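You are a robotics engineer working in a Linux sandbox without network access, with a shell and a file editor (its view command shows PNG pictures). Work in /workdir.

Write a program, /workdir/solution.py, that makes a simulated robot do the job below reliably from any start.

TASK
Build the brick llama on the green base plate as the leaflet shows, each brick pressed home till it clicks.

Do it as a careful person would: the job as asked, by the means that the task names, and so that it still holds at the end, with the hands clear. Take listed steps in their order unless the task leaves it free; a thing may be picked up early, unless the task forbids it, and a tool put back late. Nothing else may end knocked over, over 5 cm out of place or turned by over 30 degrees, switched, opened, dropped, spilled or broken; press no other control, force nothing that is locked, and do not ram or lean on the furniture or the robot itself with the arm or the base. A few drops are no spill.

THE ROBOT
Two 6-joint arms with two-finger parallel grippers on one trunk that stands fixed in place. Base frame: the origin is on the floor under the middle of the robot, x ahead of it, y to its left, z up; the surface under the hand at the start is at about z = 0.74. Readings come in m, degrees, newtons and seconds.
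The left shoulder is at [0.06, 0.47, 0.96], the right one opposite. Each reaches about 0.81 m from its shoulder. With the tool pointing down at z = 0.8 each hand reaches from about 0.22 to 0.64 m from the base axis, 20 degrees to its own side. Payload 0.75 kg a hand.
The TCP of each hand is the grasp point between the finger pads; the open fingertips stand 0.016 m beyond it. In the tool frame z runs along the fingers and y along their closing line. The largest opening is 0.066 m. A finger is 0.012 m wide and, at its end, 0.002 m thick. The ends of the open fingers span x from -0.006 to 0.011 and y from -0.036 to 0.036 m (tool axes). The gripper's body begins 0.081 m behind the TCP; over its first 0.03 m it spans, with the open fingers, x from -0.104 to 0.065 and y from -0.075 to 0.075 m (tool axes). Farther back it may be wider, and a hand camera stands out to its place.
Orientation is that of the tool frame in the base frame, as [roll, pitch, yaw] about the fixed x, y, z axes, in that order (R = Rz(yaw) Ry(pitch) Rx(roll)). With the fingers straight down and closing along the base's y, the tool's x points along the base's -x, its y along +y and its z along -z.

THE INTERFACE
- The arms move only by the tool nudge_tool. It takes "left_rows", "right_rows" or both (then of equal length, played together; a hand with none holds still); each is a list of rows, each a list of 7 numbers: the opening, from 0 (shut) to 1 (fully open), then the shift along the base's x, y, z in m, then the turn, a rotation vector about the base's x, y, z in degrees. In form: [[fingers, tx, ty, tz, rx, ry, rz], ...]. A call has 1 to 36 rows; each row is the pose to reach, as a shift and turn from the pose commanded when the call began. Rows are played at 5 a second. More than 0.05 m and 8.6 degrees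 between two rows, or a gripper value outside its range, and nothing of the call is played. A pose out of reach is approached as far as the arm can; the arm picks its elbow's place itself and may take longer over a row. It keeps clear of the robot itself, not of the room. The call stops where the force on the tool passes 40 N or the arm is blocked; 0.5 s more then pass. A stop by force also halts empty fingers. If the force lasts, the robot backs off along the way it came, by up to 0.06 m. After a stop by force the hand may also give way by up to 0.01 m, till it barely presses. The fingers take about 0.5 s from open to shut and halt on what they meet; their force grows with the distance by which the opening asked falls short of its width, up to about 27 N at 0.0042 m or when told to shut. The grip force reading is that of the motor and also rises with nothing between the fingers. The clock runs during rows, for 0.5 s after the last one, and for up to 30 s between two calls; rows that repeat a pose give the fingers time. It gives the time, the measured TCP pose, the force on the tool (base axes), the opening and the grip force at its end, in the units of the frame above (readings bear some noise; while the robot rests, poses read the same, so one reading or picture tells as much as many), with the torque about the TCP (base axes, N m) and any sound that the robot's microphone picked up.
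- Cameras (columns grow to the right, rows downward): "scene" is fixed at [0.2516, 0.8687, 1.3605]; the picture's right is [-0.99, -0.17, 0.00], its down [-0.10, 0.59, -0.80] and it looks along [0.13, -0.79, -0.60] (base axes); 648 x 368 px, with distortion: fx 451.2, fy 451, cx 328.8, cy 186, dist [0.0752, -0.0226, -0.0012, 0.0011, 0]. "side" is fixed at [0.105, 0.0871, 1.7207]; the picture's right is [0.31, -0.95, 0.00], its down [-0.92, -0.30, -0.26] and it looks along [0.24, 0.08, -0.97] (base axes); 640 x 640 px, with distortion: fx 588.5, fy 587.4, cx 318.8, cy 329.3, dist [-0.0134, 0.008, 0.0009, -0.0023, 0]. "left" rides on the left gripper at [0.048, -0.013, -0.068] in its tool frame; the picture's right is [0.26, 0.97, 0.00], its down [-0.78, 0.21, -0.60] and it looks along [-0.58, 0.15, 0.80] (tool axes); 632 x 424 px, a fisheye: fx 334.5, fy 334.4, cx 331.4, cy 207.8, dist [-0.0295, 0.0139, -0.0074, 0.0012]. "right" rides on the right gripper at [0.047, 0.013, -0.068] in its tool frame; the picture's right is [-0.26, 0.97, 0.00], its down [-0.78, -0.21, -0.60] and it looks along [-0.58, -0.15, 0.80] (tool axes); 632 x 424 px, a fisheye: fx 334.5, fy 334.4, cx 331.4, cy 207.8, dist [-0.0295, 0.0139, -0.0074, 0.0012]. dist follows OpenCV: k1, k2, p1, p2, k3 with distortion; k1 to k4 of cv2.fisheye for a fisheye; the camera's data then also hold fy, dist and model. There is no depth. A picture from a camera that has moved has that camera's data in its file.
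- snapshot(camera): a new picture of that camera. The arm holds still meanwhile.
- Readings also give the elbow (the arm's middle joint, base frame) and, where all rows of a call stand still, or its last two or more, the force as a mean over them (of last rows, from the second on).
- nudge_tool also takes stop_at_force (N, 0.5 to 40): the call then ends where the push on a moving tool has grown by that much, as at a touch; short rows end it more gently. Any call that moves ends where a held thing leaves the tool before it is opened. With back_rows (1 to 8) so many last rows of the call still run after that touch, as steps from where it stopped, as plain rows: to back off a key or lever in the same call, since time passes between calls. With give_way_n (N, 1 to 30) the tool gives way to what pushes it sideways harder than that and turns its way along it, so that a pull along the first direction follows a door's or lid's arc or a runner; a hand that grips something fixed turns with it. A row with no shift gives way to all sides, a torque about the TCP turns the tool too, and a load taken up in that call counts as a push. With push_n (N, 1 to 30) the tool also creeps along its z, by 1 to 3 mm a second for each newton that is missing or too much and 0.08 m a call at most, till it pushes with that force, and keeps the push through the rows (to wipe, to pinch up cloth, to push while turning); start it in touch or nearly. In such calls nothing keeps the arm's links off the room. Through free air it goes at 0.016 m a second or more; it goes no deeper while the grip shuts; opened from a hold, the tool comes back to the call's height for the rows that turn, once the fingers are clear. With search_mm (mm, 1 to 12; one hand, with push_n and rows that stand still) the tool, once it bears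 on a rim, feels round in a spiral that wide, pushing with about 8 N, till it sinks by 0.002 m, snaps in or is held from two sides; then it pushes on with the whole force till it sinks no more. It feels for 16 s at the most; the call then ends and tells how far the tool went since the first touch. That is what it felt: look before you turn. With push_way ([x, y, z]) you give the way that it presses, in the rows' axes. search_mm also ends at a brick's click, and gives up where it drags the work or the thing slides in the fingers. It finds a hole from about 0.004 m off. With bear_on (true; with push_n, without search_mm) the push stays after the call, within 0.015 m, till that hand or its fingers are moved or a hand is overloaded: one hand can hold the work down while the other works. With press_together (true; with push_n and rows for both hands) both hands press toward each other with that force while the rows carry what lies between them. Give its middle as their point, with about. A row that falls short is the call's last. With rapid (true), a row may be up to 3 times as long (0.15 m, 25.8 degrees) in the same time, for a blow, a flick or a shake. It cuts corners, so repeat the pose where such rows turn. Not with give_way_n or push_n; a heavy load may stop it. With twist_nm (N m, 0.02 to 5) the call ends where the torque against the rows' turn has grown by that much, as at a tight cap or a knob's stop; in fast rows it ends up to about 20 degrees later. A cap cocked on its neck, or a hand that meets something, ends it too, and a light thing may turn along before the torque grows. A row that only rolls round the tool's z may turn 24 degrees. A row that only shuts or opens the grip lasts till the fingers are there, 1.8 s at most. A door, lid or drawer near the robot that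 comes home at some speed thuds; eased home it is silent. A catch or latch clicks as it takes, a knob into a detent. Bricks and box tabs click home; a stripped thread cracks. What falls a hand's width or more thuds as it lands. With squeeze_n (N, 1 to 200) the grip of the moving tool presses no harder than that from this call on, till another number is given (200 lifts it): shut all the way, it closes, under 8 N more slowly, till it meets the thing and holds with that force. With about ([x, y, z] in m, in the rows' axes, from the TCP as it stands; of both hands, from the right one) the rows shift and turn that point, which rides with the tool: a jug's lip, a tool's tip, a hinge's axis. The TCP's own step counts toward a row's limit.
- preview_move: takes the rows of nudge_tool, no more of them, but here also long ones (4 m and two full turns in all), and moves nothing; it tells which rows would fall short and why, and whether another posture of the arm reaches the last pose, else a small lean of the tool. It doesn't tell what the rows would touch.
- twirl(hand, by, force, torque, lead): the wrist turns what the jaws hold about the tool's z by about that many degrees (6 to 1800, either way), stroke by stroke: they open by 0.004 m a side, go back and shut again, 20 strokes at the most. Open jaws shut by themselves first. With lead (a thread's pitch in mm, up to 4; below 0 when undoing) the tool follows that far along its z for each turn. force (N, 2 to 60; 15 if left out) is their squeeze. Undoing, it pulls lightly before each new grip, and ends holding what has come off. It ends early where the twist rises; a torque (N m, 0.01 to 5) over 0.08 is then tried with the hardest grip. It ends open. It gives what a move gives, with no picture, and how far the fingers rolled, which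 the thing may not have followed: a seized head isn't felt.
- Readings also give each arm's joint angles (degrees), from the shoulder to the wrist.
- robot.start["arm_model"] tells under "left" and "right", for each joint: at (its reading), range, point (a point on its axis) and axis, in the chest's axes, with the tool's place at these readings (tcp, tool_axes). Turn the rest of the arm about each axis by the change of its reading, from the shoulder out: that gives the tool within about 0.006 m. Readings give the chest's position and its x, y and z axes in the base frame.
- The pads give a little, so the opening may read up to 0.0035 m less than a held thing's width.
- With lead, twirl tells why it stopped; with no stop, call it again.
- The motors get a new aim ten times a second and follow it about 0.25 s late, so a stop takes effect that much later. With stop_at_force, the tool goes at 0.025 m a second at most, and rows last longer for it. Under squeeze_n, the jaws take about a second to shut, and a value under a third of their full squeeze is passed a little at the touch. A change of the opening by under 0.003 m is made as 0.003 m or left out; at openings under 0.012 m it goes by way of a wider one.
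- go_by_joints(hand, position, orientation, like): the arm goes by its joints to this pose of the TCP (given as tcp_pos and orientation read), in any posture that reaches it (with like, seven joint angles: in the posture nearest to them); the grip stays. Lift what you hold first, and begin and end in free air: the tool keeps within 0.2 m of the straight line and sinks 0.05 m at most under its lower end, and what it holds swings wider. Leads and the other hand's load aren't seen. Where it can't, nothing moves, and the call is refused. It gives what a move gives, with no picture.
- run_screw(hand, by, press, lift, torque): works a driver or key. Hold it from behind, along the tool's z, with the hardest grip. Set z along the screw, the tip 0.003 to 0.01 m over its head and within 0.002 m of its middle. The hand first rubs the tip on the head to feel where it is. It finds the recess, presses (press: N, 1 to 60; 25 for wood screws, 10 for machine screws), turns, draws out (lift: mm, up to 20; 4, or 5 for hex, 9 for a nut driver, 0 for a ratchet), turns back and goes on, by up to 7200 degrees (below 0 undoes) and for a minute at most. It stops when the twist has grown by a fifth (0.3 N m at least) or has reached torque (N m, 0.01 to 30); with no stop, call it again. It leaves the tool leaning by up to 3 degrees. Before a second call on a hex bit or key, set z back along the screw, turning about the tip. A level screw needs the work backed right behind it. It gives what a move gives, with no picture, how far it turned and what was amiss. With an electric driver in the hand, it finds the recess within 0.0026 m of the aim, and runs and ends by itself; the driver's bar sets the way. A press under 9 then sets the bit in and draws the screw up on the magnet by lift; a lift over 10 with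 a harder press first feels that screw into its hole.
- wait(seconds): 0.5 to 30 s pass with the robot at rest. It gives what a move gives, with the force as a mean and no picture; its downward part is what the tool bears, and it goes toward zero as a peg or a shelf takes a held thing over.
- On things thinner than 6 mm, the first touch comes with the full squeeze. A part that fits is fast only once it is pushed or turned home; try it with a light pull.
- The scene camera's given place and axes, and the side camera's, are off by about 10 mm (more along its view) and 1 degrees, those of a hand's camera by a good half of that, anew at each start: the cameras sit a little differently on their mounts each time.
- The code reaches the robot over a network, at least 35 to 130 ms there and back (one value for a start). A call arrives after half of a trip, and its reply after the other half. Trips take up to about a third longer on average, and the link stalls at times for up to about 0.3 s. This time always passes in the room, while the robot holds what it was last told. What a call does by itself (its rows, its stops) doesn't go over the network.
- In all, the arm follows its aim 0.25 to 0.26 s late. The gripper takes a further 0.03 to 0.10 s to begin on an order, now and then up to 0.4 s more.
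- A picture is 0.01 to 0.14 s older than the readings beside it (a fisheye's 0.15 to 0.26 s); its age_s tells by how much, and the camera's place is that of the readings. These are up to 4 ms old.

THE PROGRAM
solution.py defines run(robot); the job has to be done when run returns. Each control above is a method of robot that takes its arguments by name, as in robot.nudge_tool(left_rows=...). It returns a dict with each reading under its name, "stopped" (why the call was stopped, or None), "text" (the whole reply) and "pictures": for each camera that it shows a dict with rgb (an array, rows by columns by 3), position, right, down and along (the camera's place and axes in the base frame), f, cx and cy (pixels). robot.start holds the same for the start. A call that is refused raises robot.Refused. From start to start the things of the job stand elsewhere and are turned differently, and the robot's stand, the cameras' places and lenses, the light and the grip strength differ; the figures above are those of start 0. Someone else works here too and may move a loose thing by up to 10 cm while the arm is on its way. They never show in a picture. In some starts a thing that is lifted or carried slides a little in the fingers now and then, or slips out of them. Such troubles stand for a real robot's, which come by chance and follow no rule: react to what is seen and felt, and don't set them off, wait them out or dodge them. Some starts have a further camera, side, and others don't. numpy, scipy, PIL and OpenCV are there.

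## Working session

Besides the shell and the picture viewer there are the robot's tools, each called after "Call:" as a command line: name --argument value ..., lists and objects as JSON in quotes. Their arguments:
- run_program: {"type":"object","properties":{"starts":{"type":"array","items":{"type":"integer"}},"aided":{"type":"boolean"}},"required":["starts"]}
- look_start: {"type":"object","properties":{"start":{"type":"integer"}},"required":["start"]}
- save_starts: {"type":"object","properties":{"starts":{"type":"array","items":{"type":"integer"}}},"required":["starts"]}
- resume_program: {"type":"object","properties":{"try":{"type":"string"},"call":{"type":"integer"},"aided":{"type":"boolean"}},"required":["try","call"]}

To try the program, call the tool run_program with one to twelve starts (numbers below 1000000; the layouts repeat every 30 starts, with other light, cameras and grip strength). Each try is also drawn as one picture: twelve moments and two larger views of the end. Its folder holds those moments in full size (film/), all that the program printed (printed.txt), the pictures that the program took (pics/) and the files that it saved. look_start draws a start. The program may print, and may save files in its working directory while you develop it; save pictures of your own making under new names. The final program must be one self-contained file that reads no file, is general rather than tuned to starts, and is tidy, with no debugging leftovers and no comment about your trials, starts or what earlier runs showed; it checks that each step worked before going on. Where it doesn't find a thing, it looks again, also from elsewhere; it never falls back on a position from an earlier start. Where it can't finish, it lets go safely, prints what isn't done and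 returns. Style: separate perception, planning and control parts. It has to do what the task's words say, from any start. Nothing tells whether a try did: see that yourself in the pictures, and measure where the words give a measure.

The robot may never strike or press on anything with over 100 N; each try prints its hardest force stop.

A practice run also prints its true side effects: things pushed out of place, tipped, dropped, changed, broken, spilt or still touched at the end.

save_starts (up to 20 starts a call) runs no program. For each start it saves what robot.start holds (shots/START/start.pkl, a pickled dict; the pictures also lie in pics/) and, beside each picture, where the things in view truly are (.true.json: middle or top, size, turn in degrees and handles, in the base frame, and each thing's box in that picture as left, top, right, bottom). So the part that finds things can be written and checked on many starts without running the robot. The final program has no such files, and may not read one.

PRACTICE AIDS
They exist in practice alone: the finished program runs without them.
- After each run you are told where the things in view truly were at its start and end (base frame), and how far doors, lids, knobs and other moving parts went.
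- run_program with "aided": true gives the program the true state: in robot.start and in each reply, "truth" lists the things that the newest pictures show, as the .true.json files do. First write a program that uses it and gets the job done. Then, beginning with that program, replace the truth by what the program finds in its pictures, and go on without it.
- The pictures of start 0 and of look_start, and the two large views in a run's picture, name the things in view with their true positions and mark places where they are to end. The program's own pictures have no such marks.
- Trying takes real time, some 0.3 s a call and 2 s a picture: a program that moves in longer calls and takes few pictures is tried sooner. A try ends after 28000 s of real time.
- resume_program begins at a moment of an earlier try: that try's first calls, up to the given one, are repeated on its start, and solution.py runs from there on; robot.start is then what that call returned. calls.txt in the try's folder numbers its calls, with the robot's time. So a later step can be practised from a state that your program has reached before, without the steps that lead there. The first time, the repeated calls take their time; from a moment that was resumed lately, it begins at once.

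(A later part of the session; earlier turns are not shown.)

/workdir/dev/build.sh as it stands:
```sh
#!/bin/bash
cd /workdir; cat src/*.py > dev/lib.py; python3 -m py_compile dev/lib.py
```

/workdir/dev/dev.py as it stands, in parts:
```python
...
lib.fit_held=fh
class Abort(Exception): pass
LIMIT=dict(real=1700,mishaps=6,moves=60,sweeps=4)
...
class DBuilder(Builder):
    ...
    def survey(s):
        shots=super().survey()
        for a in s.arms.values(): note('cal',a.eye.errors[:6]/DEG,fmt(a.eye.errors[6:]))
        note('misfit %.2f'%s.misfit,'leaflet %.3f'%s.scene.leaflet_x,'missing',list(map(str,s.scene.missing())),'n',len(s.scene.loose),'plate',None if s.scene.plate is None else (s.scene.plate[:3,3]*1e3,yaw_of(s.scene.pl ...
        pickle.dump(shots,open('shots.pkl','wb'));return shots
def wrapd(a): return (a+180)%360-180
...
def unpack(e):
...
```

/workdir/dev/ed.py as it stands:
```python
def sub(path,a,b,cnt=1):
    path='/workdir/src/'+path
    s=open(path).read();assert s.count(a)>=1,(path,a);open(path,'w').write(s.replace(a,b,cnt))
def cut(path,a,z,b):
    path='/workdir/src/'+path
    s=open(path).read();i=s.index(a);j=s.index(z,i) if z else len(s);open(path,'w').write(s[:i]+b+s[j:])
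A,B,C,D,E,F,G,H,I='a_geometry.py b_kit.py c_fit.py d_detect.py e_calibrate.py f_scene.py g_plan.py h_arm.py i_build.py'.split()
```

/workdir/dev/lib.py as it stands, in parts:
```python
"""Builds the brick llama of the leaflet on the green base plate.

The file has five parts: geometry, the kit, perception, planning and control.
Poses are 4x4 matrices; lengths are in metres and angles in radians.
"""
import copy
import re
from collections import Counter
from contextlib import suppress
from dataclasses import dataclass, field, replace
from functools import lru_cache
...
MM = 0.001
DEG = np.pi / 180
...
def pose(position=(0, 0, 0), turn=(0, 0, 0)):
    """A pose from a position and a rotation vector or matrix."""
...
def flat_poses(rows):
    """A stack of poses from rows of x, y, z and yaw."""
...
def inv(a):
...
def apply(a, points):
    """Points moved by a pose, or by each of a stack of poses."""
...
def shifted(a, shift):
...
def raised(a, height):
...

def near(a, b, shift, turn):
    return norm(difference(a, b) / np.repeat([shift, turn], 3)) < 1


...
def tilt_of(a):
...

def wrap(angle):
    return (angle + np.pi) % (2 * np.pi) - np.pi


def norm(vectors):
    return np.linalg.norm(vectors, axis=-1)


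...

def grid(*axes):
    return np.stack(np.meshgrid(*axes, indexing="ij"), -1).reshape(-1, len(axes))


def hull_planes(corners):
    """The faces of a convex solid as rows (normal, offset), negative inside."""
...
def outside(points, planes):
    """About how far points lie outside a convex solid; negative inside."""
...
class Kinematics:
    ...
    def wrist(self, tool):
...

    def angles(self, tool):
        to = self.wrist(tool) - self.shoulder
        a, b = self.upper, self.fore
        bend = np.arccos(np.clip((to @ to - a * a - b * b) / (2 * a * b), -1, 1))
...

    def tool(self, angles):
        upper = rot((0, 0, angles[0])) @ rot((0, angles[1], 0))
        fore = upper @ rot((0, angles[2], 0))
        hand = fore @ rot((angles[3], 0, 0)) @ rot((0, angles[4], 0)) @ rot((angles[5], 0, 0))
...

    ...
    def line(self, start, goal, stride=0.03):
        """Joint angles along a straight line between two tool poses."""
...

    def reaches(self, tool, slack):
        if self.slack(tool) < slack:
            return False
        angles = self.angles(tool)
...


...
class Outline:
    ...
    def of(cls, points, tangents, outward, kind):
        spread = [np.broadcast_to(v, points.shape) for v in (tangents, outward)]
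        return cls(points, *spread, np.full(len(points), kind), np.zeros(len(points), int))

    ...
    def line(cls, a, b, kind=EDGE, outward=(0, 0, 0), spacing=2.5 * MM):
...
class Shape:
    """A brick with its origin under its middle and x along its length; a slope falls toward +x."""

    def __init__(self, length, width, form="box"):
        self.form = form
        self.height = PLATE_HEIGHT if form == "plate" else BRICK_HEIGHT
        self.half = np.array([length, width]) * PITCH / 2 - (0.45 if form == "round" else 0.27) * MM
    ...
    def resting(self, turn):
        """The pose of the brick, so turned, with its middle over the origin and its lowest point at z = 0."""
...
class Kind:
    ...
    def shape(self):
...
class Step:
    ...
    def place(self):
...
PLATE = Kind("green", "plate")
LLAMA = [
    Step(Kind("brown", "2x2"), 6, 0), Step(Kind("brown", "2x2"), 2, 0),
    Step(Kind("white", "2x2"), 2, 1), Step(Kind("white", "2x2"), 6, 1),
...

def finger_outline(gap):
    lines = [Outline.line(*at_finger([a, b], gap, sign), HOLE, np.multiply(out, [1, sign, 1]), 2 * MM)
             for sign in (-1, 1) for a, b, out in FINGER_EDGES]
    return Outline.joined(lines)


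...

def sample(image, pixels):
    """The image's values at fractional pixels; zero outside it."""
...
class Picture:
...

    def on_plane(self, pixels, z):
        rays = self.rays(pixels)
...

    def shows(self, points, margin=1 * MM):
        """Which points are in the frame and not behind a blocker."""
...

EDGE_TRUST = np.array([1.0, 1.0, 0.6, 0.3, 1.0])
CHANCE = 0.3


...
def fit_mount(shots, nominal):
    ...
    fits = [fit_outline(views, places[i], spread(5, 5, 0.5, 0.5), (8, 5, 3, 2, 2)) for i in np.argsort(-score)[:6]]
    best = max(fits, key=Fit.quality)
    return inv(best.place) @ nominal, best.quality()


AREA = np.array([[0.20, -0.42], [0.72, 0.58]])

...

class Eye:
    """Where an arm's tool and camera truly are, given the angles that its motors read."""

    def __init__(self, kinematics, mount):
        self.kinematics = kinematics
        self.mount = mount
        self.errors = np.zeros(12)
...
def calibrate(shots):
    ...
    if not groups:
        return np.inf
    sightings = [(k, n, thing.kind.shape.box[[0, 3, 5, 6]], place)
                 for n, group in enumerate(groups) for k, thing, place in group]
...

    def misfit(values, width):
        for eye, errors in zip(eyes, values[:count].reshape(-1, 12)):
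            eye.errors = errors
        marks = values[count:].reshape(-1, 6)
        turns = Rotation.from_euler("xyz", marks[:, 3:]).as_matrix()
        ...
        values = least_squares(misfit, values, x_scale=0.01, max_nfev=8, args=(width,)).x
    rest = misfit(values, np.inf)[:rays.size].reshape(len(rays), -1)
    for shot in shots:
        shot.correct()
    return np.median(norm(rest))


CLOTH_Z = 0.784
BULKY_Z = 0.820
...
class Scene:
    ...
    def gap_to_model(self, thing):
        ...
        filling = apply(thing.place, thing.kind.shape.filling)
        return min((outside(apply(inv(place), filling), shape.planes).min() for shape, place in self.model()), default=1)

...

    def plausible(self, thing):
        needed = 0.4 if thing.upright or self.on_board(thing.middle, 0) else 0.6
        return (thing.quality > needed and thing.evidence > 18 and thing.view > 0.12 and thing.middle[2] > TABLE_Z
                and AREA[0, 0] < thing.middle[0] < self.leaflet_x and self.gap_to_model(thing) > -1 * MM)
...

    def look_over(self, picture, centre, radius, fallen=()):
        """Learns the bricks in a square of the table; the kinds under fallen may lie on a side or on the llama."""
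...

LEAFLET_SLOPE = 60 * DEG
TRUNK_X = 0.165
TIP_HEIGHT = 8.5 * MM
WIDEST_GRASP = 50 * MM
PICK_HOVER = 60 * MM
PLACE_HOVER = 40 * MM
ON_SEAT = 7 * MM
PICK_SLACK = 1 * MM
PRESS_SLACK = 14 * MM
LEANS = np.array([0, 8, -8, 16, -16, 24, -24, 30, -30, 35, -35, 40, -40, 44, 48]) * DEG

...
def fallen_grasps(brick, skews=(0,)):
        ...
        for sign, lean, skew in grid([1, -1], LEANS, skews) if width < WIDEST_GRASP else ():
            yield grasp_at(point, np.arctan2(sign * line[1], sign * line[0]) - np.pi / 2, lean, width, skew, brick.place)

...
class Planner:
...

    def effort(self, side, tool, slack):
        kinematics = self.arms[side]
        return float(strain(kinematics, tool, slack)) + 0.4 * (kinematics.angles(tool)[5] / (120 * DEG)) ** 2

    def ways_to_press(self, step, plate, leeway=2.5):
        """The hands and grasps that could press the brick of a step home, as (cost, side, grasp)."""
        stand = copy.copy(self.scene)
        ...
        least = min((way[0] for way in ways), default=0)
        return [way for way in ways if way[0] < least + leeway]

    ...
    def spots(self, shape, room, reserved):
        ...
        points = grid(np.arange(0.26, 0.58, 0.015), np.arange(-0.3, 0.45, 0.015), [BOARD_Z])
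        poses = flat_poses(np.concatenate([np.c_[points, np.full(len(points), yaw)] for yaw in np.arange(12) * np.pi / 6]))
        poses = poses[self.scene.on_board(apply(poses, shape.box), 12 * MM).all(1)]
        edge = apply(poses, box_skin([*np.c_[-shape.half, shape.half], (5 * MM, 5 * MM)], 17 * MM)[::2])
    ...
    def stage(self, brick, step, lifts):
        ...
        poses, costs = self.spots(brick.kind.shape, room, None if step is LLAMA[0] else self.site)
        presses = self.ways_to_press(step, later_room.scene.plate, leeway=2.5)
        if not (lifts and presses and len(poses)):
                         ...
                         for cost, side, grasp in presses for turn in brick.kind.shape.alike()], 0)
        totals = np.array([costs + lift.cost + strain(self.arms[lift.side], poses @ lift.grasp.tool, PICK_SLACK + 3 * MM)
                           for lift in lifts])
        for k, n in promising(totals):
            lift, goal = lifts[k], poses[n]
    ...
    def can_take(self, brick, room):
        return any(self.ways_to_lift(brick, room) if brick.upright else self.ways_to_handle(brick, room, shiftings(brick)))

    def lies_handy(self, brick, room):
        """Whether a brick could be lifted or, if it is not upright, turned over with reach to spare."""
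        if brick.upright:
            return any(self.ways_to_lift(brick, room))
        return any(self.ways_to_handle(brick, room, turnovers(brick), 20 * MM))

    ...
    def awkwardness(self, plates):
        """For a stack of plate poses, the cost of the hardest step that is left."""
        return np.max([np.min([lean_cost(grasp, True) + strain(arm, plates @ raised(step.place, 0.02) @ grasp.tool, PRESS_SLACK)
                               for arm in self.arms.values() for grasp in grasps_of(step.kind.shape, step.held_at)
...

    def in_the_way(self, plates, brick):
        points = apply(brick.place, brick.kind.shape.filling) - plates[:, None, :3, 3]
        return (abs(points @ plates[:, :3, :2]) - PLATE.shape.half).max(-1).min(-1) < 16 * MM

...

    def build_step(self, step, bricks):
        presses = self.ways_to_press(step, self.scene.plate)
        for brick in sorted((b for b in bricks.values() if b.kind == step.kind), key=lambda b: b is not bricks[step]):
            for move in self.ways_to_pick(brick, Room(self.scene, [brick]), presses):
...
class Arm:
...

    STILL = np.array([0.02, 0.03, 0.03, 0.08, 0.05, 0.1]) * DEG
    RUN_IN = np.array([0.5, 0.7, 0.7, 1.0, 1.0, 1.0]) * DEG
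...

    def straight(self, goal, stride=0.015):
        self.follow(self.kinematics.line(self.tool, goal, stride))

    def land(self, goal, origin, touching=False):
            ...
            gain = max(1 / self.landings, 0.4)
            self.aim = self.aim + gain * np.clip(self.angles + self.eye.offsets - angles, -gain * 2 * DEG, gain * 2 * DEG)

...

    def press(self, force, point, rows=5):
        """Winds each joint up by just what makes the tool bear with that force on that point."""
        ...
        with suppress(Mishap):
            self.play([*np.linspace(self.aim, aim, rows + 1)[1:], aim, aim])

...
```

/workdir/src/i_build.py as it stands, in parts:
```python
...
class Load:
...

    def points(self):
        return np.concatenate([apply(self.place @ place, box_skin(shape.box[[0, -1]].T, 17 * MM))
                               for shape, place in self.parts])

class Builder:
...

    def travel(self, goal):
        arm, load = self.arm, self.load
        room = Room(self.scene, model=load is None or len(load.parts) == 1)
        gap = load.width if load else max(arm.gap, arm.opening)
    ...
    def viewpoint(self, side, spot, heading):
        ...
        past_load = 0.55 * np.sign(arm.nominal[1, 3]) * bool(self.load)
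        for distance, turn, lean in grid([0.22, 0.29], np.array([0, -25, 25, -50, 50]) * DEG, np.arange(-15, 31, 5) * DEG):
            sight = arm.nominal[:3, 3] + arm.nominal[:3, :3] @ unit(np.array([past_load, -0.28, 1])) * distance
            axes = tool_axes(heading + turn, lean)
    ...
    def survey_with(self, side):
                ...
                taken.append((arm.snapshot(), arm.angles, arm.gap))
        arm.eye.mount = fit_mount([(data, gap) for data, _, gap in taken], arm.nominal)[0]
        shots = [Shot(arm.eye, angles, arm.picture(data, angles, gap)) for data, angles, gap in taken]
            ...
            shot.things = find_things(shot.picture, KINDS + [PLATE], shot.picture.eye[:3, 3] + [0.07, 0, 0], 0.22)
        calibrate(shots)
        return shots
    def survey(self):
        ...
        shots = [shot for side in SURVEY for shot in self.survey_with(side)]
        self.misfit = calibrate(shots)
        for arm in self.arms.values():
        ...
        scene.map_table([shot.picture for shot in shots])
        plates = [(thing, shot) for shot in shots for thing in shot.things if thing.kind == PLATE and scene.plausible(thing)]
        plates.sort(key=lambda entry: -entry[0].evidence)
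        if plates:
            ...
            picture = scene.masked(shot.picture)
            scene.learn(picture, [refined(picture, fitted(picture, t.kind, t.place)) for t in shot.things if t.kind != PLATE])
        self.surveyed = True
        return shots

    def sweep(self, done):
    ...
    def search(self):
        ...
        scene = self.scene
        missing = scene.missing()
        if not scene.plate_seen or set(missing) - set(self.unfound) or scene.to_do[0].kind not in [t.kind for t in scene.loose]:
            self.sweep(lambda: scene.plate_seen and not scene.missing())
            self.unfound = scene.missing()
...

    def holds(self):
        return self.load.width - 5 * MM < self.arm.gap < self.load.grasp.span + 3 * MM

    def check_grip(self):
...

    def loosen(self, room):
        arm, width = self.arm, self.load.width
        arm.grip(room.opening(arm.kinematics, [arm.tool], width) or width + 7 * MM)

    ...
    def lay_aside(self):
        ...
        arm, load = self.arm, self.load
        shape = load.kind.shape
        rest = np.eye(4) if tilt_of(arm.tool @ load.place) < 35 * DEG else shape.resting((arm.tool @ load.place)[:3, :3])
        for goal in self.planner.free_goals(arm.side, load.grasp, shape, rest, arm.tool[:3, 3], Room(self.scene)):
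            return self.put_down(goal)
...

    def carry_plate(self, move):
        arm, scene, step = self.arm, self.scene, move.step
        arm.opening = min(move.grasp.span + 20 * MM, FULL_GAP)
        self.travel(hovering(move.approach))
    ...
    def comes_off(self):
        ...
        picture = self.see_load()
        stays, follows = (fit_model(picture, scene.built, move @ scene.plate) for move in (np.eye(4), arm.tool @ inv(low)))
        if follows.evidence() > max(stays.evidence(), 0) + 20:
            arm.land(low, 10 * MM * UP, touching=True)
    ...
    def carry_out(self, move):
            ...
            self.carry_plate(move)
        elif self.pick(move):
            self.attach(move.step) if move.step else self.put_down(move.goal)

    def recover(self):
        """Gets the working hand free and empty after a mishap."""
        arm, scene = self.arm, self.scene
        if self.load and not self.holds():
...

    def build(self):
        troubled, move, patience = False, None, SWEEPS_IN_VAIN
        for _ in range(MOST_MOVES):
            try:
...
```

```bash
cd /workdir/dev && cp -r ../src ../dev/src_before_tidy && grep -ln "on_plane\|wrap(" *.py | tr '\n' ' '; cat t6.py | head -30; cat > e1.py <<'E'
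from ed import *
# ---- geometry
cut(A,'"""Builds the brick','import copy','''"""Builds the brick llama of the leaflet on the green base plate.

Both hand cameras first survey the table, which also calibrates the arms. A planner then chooses one move at a time:
add the next brick, bring a brick within easy reach, set a fallen one upright, or carry the plate to a handier place.
Each brick is aligned with its studs by sight and pressed until it clicks; after a mishap the table is looked over anew.

The file has five parts: geometry, the kit, perception, planning and control.
Poses are 4x4 matrices; lengths are in metres and angles in radians.
"""
''')
cut(A,'def wrap(','def norm(','')
sub(A,'def grid(*axes):\n','def grid(*axes):\n    """All combinations of these values, one to a row."""\n')
sub(A,'def near(a, b, shift, turn):\n','def near(a, b, shift, turn):\n    """Whether two poses are within about this shift and turn of each other."""\n')
sub(A,'    def angles(self, tool):\n','    def angles(self, tool):\n        """The joint angles for a tool pose, with the elbow up."""\n')
sub(A,'    def tool(self, angles):\n','    def tool(self, angles):\n        """The tool pose at these joint angles."""\n')
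sub(A,'    def reaches(self, tool, slack):\n','    def reaches(self, tool, slack):\n        """Whether the arm reaches a pose with that much slack, and with its joints clear of their stops."""\n')
# ---- kit
sub(B,"        spread = [np.broadcast_to(v, points.shape) for v in (tangents, outward)]\n        return cls(points, *spread,","        directions = [np.broadcast_to(v, points.shape) for v in (tangents, outward)]\n        return cls(points, *directions,")
sub(B,'''    """A brick with its origin under its middle and x along its length; a slope falls toward +x."""
''','''    """A brick with its origin under its middle and x along its length; a slope falls toward +x.

    Its body is given by corners and planes, its edges by an outline, and its inside by the points of a filling.
    """
''')
sub(B,'def finger_outline(gap):\n','def finger_outline(gap):\n    """The edges of both fingers in the tool frame; like a hole, a finger is darker than what is around it."""\n')
# ---- fitting
cut(C,'    def on_plane(','    def shows(','')
sub(C,'''    best = max(fits, key=Fit.quality)
    return inv(best.place) @ nominal, best.quality()''','''    return inv(max(fits, key=Fit.quality).place) @ nominal''')
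sub(C,'''EDGE_TRUST = np.array([1.0, 1.0, 0.6, 0.3, 1.0])
CHANCE = 0.3
''','''# How much each sort of edge counts, and how well an outline agrees with a picture by mere chance.
EDGE_TRUST = np.array([1.0, 1.0, 0.6, 0.3, 1.0])
CHANCE = 0.3
''')
sub(C,'def sample(image','''# ----- Pictures and edge fitting -----

def sample(image''')
sub(D,'AREA = np.array(','''# ----- Finding bricks -----

# The part of the table that is searched, as its least and greatest x and y.
AREA = np.array(''')
sub(E,'class Eye:','''# ----- Calibration -----

class Eye:''')
sub(E,'''    """Where an arm's tool and camera truly are, given the angles that its motors read."""
''','''    """Where an arm's tool and camera truly are, given the angles that its motors read.

    Its errors are the six joints' offsets, then the shift and turn of the camera on its mount.
    """
''')
sub(E,'        return np.inf\n','        return\n')
sub(E,"    rest = misfit(values, np.inf)[:rays.size].reshape(len(rays), -1)\n","    adopt(values)\n")
sub(E,"    return np.median(norm(rest))\n","")
sub(E,'''    def misfit(values, width):
        for eye, errors in zip(eyes, values[:count].reshape(-1, 12)):
            eye.errors = errors
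''','''    def adopt(values):
        for eye, errors in zip(eyes, values[:count].reshape(-1, 12)):
            eye.errors = errors

    def misfit(values, width):
        adopt(values)
''')
sub(F,'CLOTH_Z =','''# ----- The scene -----

# Heights to keep above where cloth, or something bulkier, lies beside the play board.
CLOTH_Z =''')
sub(F,'''        return min((outside(apply(inv(place), filling), shape.planes).min() for shape, place in self.model()), default=1)''',
'''        gaps = [outside(apply(inv(place), filling), shape.planes).min() for shape, place in self.model()]
        return min(gaps, default=1)''')
sub(F,'    def plausible(self, thing):\n','    def plausible(self, thing):\n        """Whether a finding is clear enough, and lies where a thing can lie."""\n')
# ---- planning
sub(G,'''LEAFLET_SLOPE = 60 * DEG
TRUNK_X = 0.165
TIP_HEIGHT = 8.5 * MM
WIDEST_GRASP = 50 * MM
PICK_HOVER = 60 * MM
PLACE_HOVER = 40 * MM
ON_SEAT = 7 * MM
PICK_SLACK = 1 * MM
PRESS_SLACK = 14 * MM
''','''LEAFLET_SLOPE = 60 * DEG
TRUNK_X = 0.165             # no part of a hand comes nearer to the robot's trunk
TIP_HEIGHT = 8.5 * MM       # of the fingertips over the foot of a brick, clear of the studs beside it
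WIDEST_GRASP = 50 * MM
PICK_HOVER = 60 * MM
PLACE_HOVER = 40 * MM
ON_SEAT = 7 * MM            # a brick this near to its seat is resting on its studs
PICK_SLACK = 1 * MM         # reach to spare for taking a brick
PRESS_SLACK = 14 * MM       # reach to spare for pressing one home
''')
sub(G,'''            yield grasp_at(point, np.arctan2(sign * line[1], sign * line[0]) - np.pi / 2, lean, width, skew, brick.place)''',
'''            heading = np.arctan2(sign * line[1], sign * line[0]) - np.pi / 2
            yield grasp_at(point, heading, lean, width, skew, brick.place)''')
sub(G,'''        poses = flat_poses(np.concatenate([np.c_[points, np.full(len(points), yaw)] for yaw in np.arange(12) * np.pi / 6]))
''','''        yaws = np.arange(12) * np.pi / 6
        poses = flat_poses(np.concatenate([np.c_[points, np.full(len(points), yaw)] for yaw in yaws]))
''')
sub(G,'''        totals = np.array([costs + lift.cost + strain(self.arms[lift.side], poses @ lift.grasp.tool, PICK_SLACK + 3 * MM)
                           for lift in lifts])
        for k, n in promising(totals):''','''        carries = [lift.cost + strain(self.arms[lift.side], poses @ lift.grasp.tool, PICK_SLACK + 3 * MM)
                   for lift in lifts]
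        for k, n in promising(costs + carries):''')
sub(G,'''        return any(self.ways_to_lift(brick, room) if brick.upright else self.ways_to_handle(brick, room, shiftings(brick)))''',
'''        if brick.upright:
            return any(self.ways_to_lift(brick, room))
        return any(self.ways_to_handle(brick, room, shiftings(brick)))''')
cut(G,'        return np.max([np.min([lean_cost(grasp, True)','    def in_the_way','''        def easiest(step):
            seats = plates @ raised(step.place, 0.02)
            return np.min([lean_cost(grasp, True) + strain(arm, seats @ grasp.tool, PRESS_SLACK)
                           for arm in self.arms.values() for grasp in grasps_of(step.kind.shape, step.held_at)
                           if abs(grasp.lean) < 20 * DEG], 0)

        return np.max([easiest(step) for step in self.scene.to_do], 0)

''')
sub(G,'    def effort(self, side, tool, slack):\n','    def effort(self, side, tool, slack):\n        """The cost of a tool pose, by the stretch of the arm and the roll of the wrist."""\n')
sub(G,'    def in_the_way(self, plates, brick):\n','    def in_the_way(self, plates, brick):\n        """For a stack of plate poses, whether the brick lies too near to the plate."""\n')
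sub(G,'    def build_step(self, step, bricks):\n','    def build_step(self, step, bricks):\n        """A move that adds a step\'s brick to the llama or, where no one grasp does for that, stages it."""\n')
sub(G,'        presses = self.ways_to_press(step, later_room.scene.plate, leeway=2.5)','        presses = self.ways_to_press(step, later_room.scene.plate)')
sub(G,'def ways_to_press(self, step, plate, leeway=2.5):','def ways_to_press(self, step, plate):')
sub(G,'least + leeway]','least + 2.5]')
sub(G,'''        """The hands and grasps that could press the brick of a step home, as (cost, side, grasp)."""''','''        """The better hands and grasps for pressing the brick of a step home, as (cost, side, grasp)."""''')
# ---- control
sub(H,'''            self.aim = self.aim + gain * np.clip(self.angles + self.eye.offsets - angles, -gain * 2 * DEG, gain * 2 * DEG)''',
'''            miss = self.angles + self.eye.offsets - angles
            self.aim = self.aim + gain * np.clip(miss, -gain * 2 * DEG, gain * 2 * DEG)''')
sub(H,'''    STILL = np.array''','''    # For each joint: the least turn that counts as one, the best turn with which to run into a goal, the wind-up
    # that gives no torque yet, and the torque in N m for each radian beyond that.
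    STILL = np.array''')
sub(H,'    def press(self, force, point, rows=5):','    def press(self, force, point):')
sub(H,'np.linspace(self.aim, aim, rows + 1)[1:], aim, aim]','np.linspace(self.aim, aim, 6)[1:], aim, aim]')
sub(H,'''    def straight(self, goal, stride=0.015):
        self.follow(self.kinematics.line(self.tool, goal, stride))''','''    def straight(self, goal):
        self.follow(self.kinematics.line(self.tool, goal, 0.015))''')
sub(I,'''        for distance, turn, lean in grid([0.22, 0.29], np.array([0, -25, 25, -50, 50]) * DEG, np.arange(-15, 31, 5) * DEG):
''','''        turns, leans = np.array([0, -25, 25, -50, 50]) * DEG, np.arange(-15, 31, 5) * DEG
        for distance, turn, lean in grid([0.22, 0.29], turns, leans):
''')
sub(I,"arm.nominal)[0]","arm.nominal)")
sub(I,"self.misfit = calibrate(shots)","calibrate(shots)")
sub(I,'''        plates = [(thing, shot) for shot in shots for thing in shot.things if thing.kind == PLATE and scene.plausible(thing)]
''','''        plates = [(t, shot) for shot in shots for t in shot.things if t.kind == PLATE and scene.plausible(t)]
''')
sub(I,'''            scene.learn(picture, [refined(picture, fitted(picture, t.kind, t.place)) for t in shot.things if t.kind != PLATE])
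        self.surveyed = True
        return shots
''','''            bricks = [fitted(picture, thing.kind, thing.place) for thing in shot.things if thing.kind != PLATE]
            scene.learn(picture, [refined(picture, brick) for brick in bricks])
        self.surveyed = True
''')
sub(I,'''        missing = scene.missing()
        if not scene.plate_seen or set(missing) - set(self.unfound) or scene.to_do[0].kind not in [t.kind for t in scene.loose]:
''','''        next_known = any(thing.kind == scene.to_do[0].kind for thing in scene.loose)
        if not scene.plate_seen or not next_known or set(scene.missing()) - set(self.unfound):
''')
sub(I,'''        rest = np.eye(4) if tilt_of(arm.tool @ load.place) < 35 * DEG else shape.resting((arm.tool @ load.place)[:3, :3])
''','''        rest = np.eye(4) if tilt_of(place) < 35 * DEG else shape.resting(place[:3, :3])
''')
sub(I,'''        shape = load.kind.shape
        rest = np.eye''','''        shape, place = load.kind.shape, arm.tool @ load.place
        rest = np.eye''')
sub(I,'''        stays, follows = (fit_model(picture, scene.built, move @ scene.plate) for move in (np.eye(4), arm.tool @ inv(low)))
''','''        stays = fit_model(picture, scene.built, scene.plate)
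        follows = fit_model(picture, scene.built, arm.tool @ inv(low) @ scene.plate)
''')
sub(I,'''        elif self.pick(move):
            self.attach(move.step) if move.step else self.put_down(move.goal)
''','''        elif self.pick(move):
            if move.step:
                self.attach(move.step)
            else:
                self.put_down(move.goal)
''')
sub(I,'    def travel(self, goal):\n','    def travel(self, goal):\n        """Takes the working hand, with its load, to a tool pose by a clear way."""\n')
sub(I,'    def holds(self):\n','    def holds(self):\n        """Whether the gap between the fingers is that of the load."""\n')
sub(I,'    def loosen(self, room):\n','    def loosen(self, room):\n        """Opens the fingers as far as there is room for them."""\n')
sub(I,'    def carry_plate(self, move):\n','    def carry_plate(self, move):\n        """Carries the plate by a brick that is fast on it, and finds it again where it was set down."""\n')
sub(I,'    def build(self):\n','    def build(self):\n        """Makes move after move till the llama stands, or till looking again has long been in vain."""\n')
sub(I,'''    def points(self):
''','''    def points(self):
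        """Points on the outside of the load, in the tool frame."""
''')
E
python3 e1.py && cd .. && sh dev/build.sh && awk 'length>120{print FILENAME": "FNR": "length}' src/*.py; python3 dev/unused.py; grep -n "rays(" src/*.py; grep -n "stride\b\|straight(.*,.*)$" src/i_build.py | head -20
```

```text
base.py exp.py lib.py t10.py from data import *; import time
NAME={'two-by-two sloped':'slope','two-by-two':'2x2','two-by-three':'2x3','two-by-six':'2x6','one-by-two':'1x2','round':'round','base plate':'plate'}
def tkind(t):
    for k,v in NAME.items():
        if k in t['name']: return Kind(t['name'].split()[0],v)
def body(shape): 
    g=grid(*[np.linspace(-1,1,n) for n in(5,5)],np.linspace(0.2,1,3))*np.r_[shape.half-0.003,shape.height-0.001];return g[(g@shape.planes[:,:3].T+shape.planes[:,3]<-0.0005).all(1)]
if __name__=='__main__':
  rows=[]
  for i in range(30):
    st=start(i);tr=[(tkind(t),t) for t in things(i) if tkind(t)]
    from t3 import spic
    for p in ([spic(i,'left'),spic(i,'right')]+(survey(i)[::2] if i in STARTS else [])):
        c=p.eye[:2,3];O=Overhead(p,np.maximum(c-[0.15,0.25],AREA[0]),np.minimum(c+[0.3,0.25],AREA[1]))
        px=O.image[O.clear][::7];lg=np.log(px+8);blue=lg[:,2]-lg[:,0];mat=np.median(px[(blue>0.25)&(lg[:,2]-lg[:,1]>0.1)],0)
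        for k,t in tr:
            T=tpose(t)
            if t['tilt']>3 or not p.shows(apply(T,k.shape.corners),0.006).all() or norm(T[:2,3]-c)>0.22: continue
            ms=[O.match(k.shape,T@flat_pose(0,0,0,a*DEG),0.026) for a in(-6,-3,0,3,6)];s,T=max(ms,key=lambda m:m[0])
            f=fit_outline([(p,k.shape.outline)],T,spread(3,8,3,4),(4,3,2,2))
            rows.append((i,str(k),f.quality(),norm(T[:3,3]-p.eye[:3,3]),np.median(sample(p.image,p.project(apply(f.place,body(k.shape)))),0),mat))
  pickle.dump(rows,open('col.pkl','wb'))
  for c in('white','beige','pink','brown','red','yellow','green'):
    R=[r for r in rows if r[1].startswith(c)];v=np.array([np.log(r[4]+8)-np.log(r[5]+8) for r in R]);f=np.c_[v[:,0]-v[:,1],v[:,2]-v[:,1],v[:,1]]
    print(c,len(R),'q',np.percentile([r[2] for r in R],[5,50,95]),'rel',np.percentile(f,[3,50,97],axis=0).T.ravel(),'rgb',np.median([r[4] for r in R],0))
  m=np.log(np.array([r[5] for r in rows])+8);print('mat',np.percentile(np.c_[m[:,0]-m[:,1],m[:,2]-m[:,1],np.exp(m[:,1])],[0,3,50,97,100],axis=0).T)
Grasp.skew=property(lambda g: float(norm(rotvec(g.approach[:3,:3]@g.tool[:3,:3].T))))
unused: ['_', '__init__', '__str__']
src/c_fit.py:100:    def rays(self, pixels):
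src/f_scene.py:120:            found += self.strays(picture, fallen)
src/f_scene.py:123:    def strays(self, picture, kinds):
218:            arm.straight(raised(arm.tool, PLACE_HOVER))
253:            self.arm.straight(backed(self.arm.tool, 30 * MM))
254:        self.arm.straight(raised(self.arm.tool, PLACE_HOVER))
306:        arm.straight(raised(arm.tool, PLACE_HOVER))
392:        arm.straight(shifted(self.seated(step, 30 * MM), 2 * away))
410:        arm.straight(raised(low, 15 * MM))
417:        arm.straight(raised(low, PLACE_HOVER))
470:            arm.straight(raised(arm.tool, PLACE_HOVER))
```

```bash
cd /workdir/dev && cat > e2.py <<'E'
from ed import *
cut(C,'    def rays(','    def shows(','')
E
python3 e2.py && python3 - <<'E'
s=open('/workdir/dev/dev.py').read()
s=s.replace("shots=super().survey()","super().survey();shots=SHOTS[-1]").replace("'misfit %.2f'%s.misfit","'misfit ----'").replace("open('shots.pkl','wb'));return shots","open('shots.pkl','wb'))")
s=s.replace("class Abort(","SHOTS=[];_cal=lib.calibrate\ndef cal(shots): SHOTS.append(shots);_cal(shots)\nlib.calibrate=cal\nclass Abort(")
open('/workdir/dev/dev.py','w').write(s)
E
sh build.sh; cat > t61.py <<'E'
from dev import *
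import warnings;warnings.simplefilter('error')
L=pickle.load(open('/workdir/runs/045_start144/log.pkl','rb'));P={e['n']:e for e in L if e['kind']=='pic'}
b=pickle.load(open(sorted(__import__('glob').glob('/workdir/runs/045_start144/state_*.pkl'))[6],'rb'));b.scene.built=LLAMA[:len(b.scene.built)]
rng=np.random.default_rng(0)
def tryit(name,f):
    try: f()
    except Exception as e: print('FAIL',name,repr(e)[:100],traceback.extract_tb(e.__traceback__)[-1].name,[x.name for x in traceback.extract_tb(e.__traceback__) if x.filename.endswith('lib.py')])
for mode in ('black','white','noise','away','up','covered','plain'):
    for n in (5,30):
        p=unpack(P[n]);tool=P[n]['tool']
        if mode=='black': p.image[:]=0
        if mode=='white': p.image[:]=255
        if mode=='noise': p.image[:]=rng.uniform(0,255,p.image.shape)
        if mode=='away': p.eye=shifted(p.eye,[0,-0.9,0])
        if mode=='up': p.eye=p.eye@pose(turn=(np.pi,0,0))
        if mode=='covered': p.blockers=[hull_planes(grid([-1,1],[-1,1],[0.7,p.eye[2,3]-0.01]))]
        def sc(): 
            s=copy.copy(b.scene);s.loose=list(s.loose);return s
        k=KINDS[1];c=b.scene.plate[:3,3]
        tryit((mode,n,'look_over'),lambda:sc().look_over(p,c,0.17,KINDS[:3]))
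        tryit((mode,n,'look_edge'),lambda:sc().look_over(p,np.array([0.1,0.9,0.746]),0.17,KINDS[:3]))
        tryit((mode,n,'locate'),lambda:sc().locate_plate([p],[b.scene.plate]))
        tryit((mode,n,'track'),lambda:sc().track_plate(p))
        tryit((mode,n,'search'),lambda:sc().search_plate(p))
        tryit((mode,n,'absent'),lambda:sc().absent(p))
        tryit((mode,n,'held'),lambda:fit_held(p,k,tool,tool@pose((0,0,0.02),(np.pi,0,0))))
        tryit((mode,n,'map'),lambda:sc().map_table([p]))
        tryit((mode,n,'fitted'),lambda:refined(p,fitted(p,k,b.scene.plate)))
print('ok')
E
python3 t61.py
```

```text
okException ignored in: <_io.FileIO name='/workdir/runs/045_start144/log.pkl' mode='rb' closefd=True>
Traceback (most recent call last):
  File "/workdir/dev/t61.py", line 3, in <module>
    L=pickle.load(open('/workdir/runs/045_start144/log.pkl','rb'));P={e['n']:e for e in L if e['kind']=='pic'}
ResourceWarning: unclosed file <_io.BufferedReader name='/workdir/runs/045_start144/log.pkl'>
Exception ignored in: <_io.FileIO name='/workdir/runs/045_start144/state_126.pkl' mode='rb' closefd=True>
Traceback (most recent call last):
  File "/workdir/dev/t61.py", line 4, in <module>
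    b=pickle.load(open(sorted(__import__('glob').glob('/workdir/runs/045_start144/state_*.pkl'))[6],'rb'));b.scene.built=LLAMA[:len(b.scene.built)]
ResourceWarning: unclosed file <_io.BufferedReader name='/workdir/runs/045_start144/state_126.pkl'>
```

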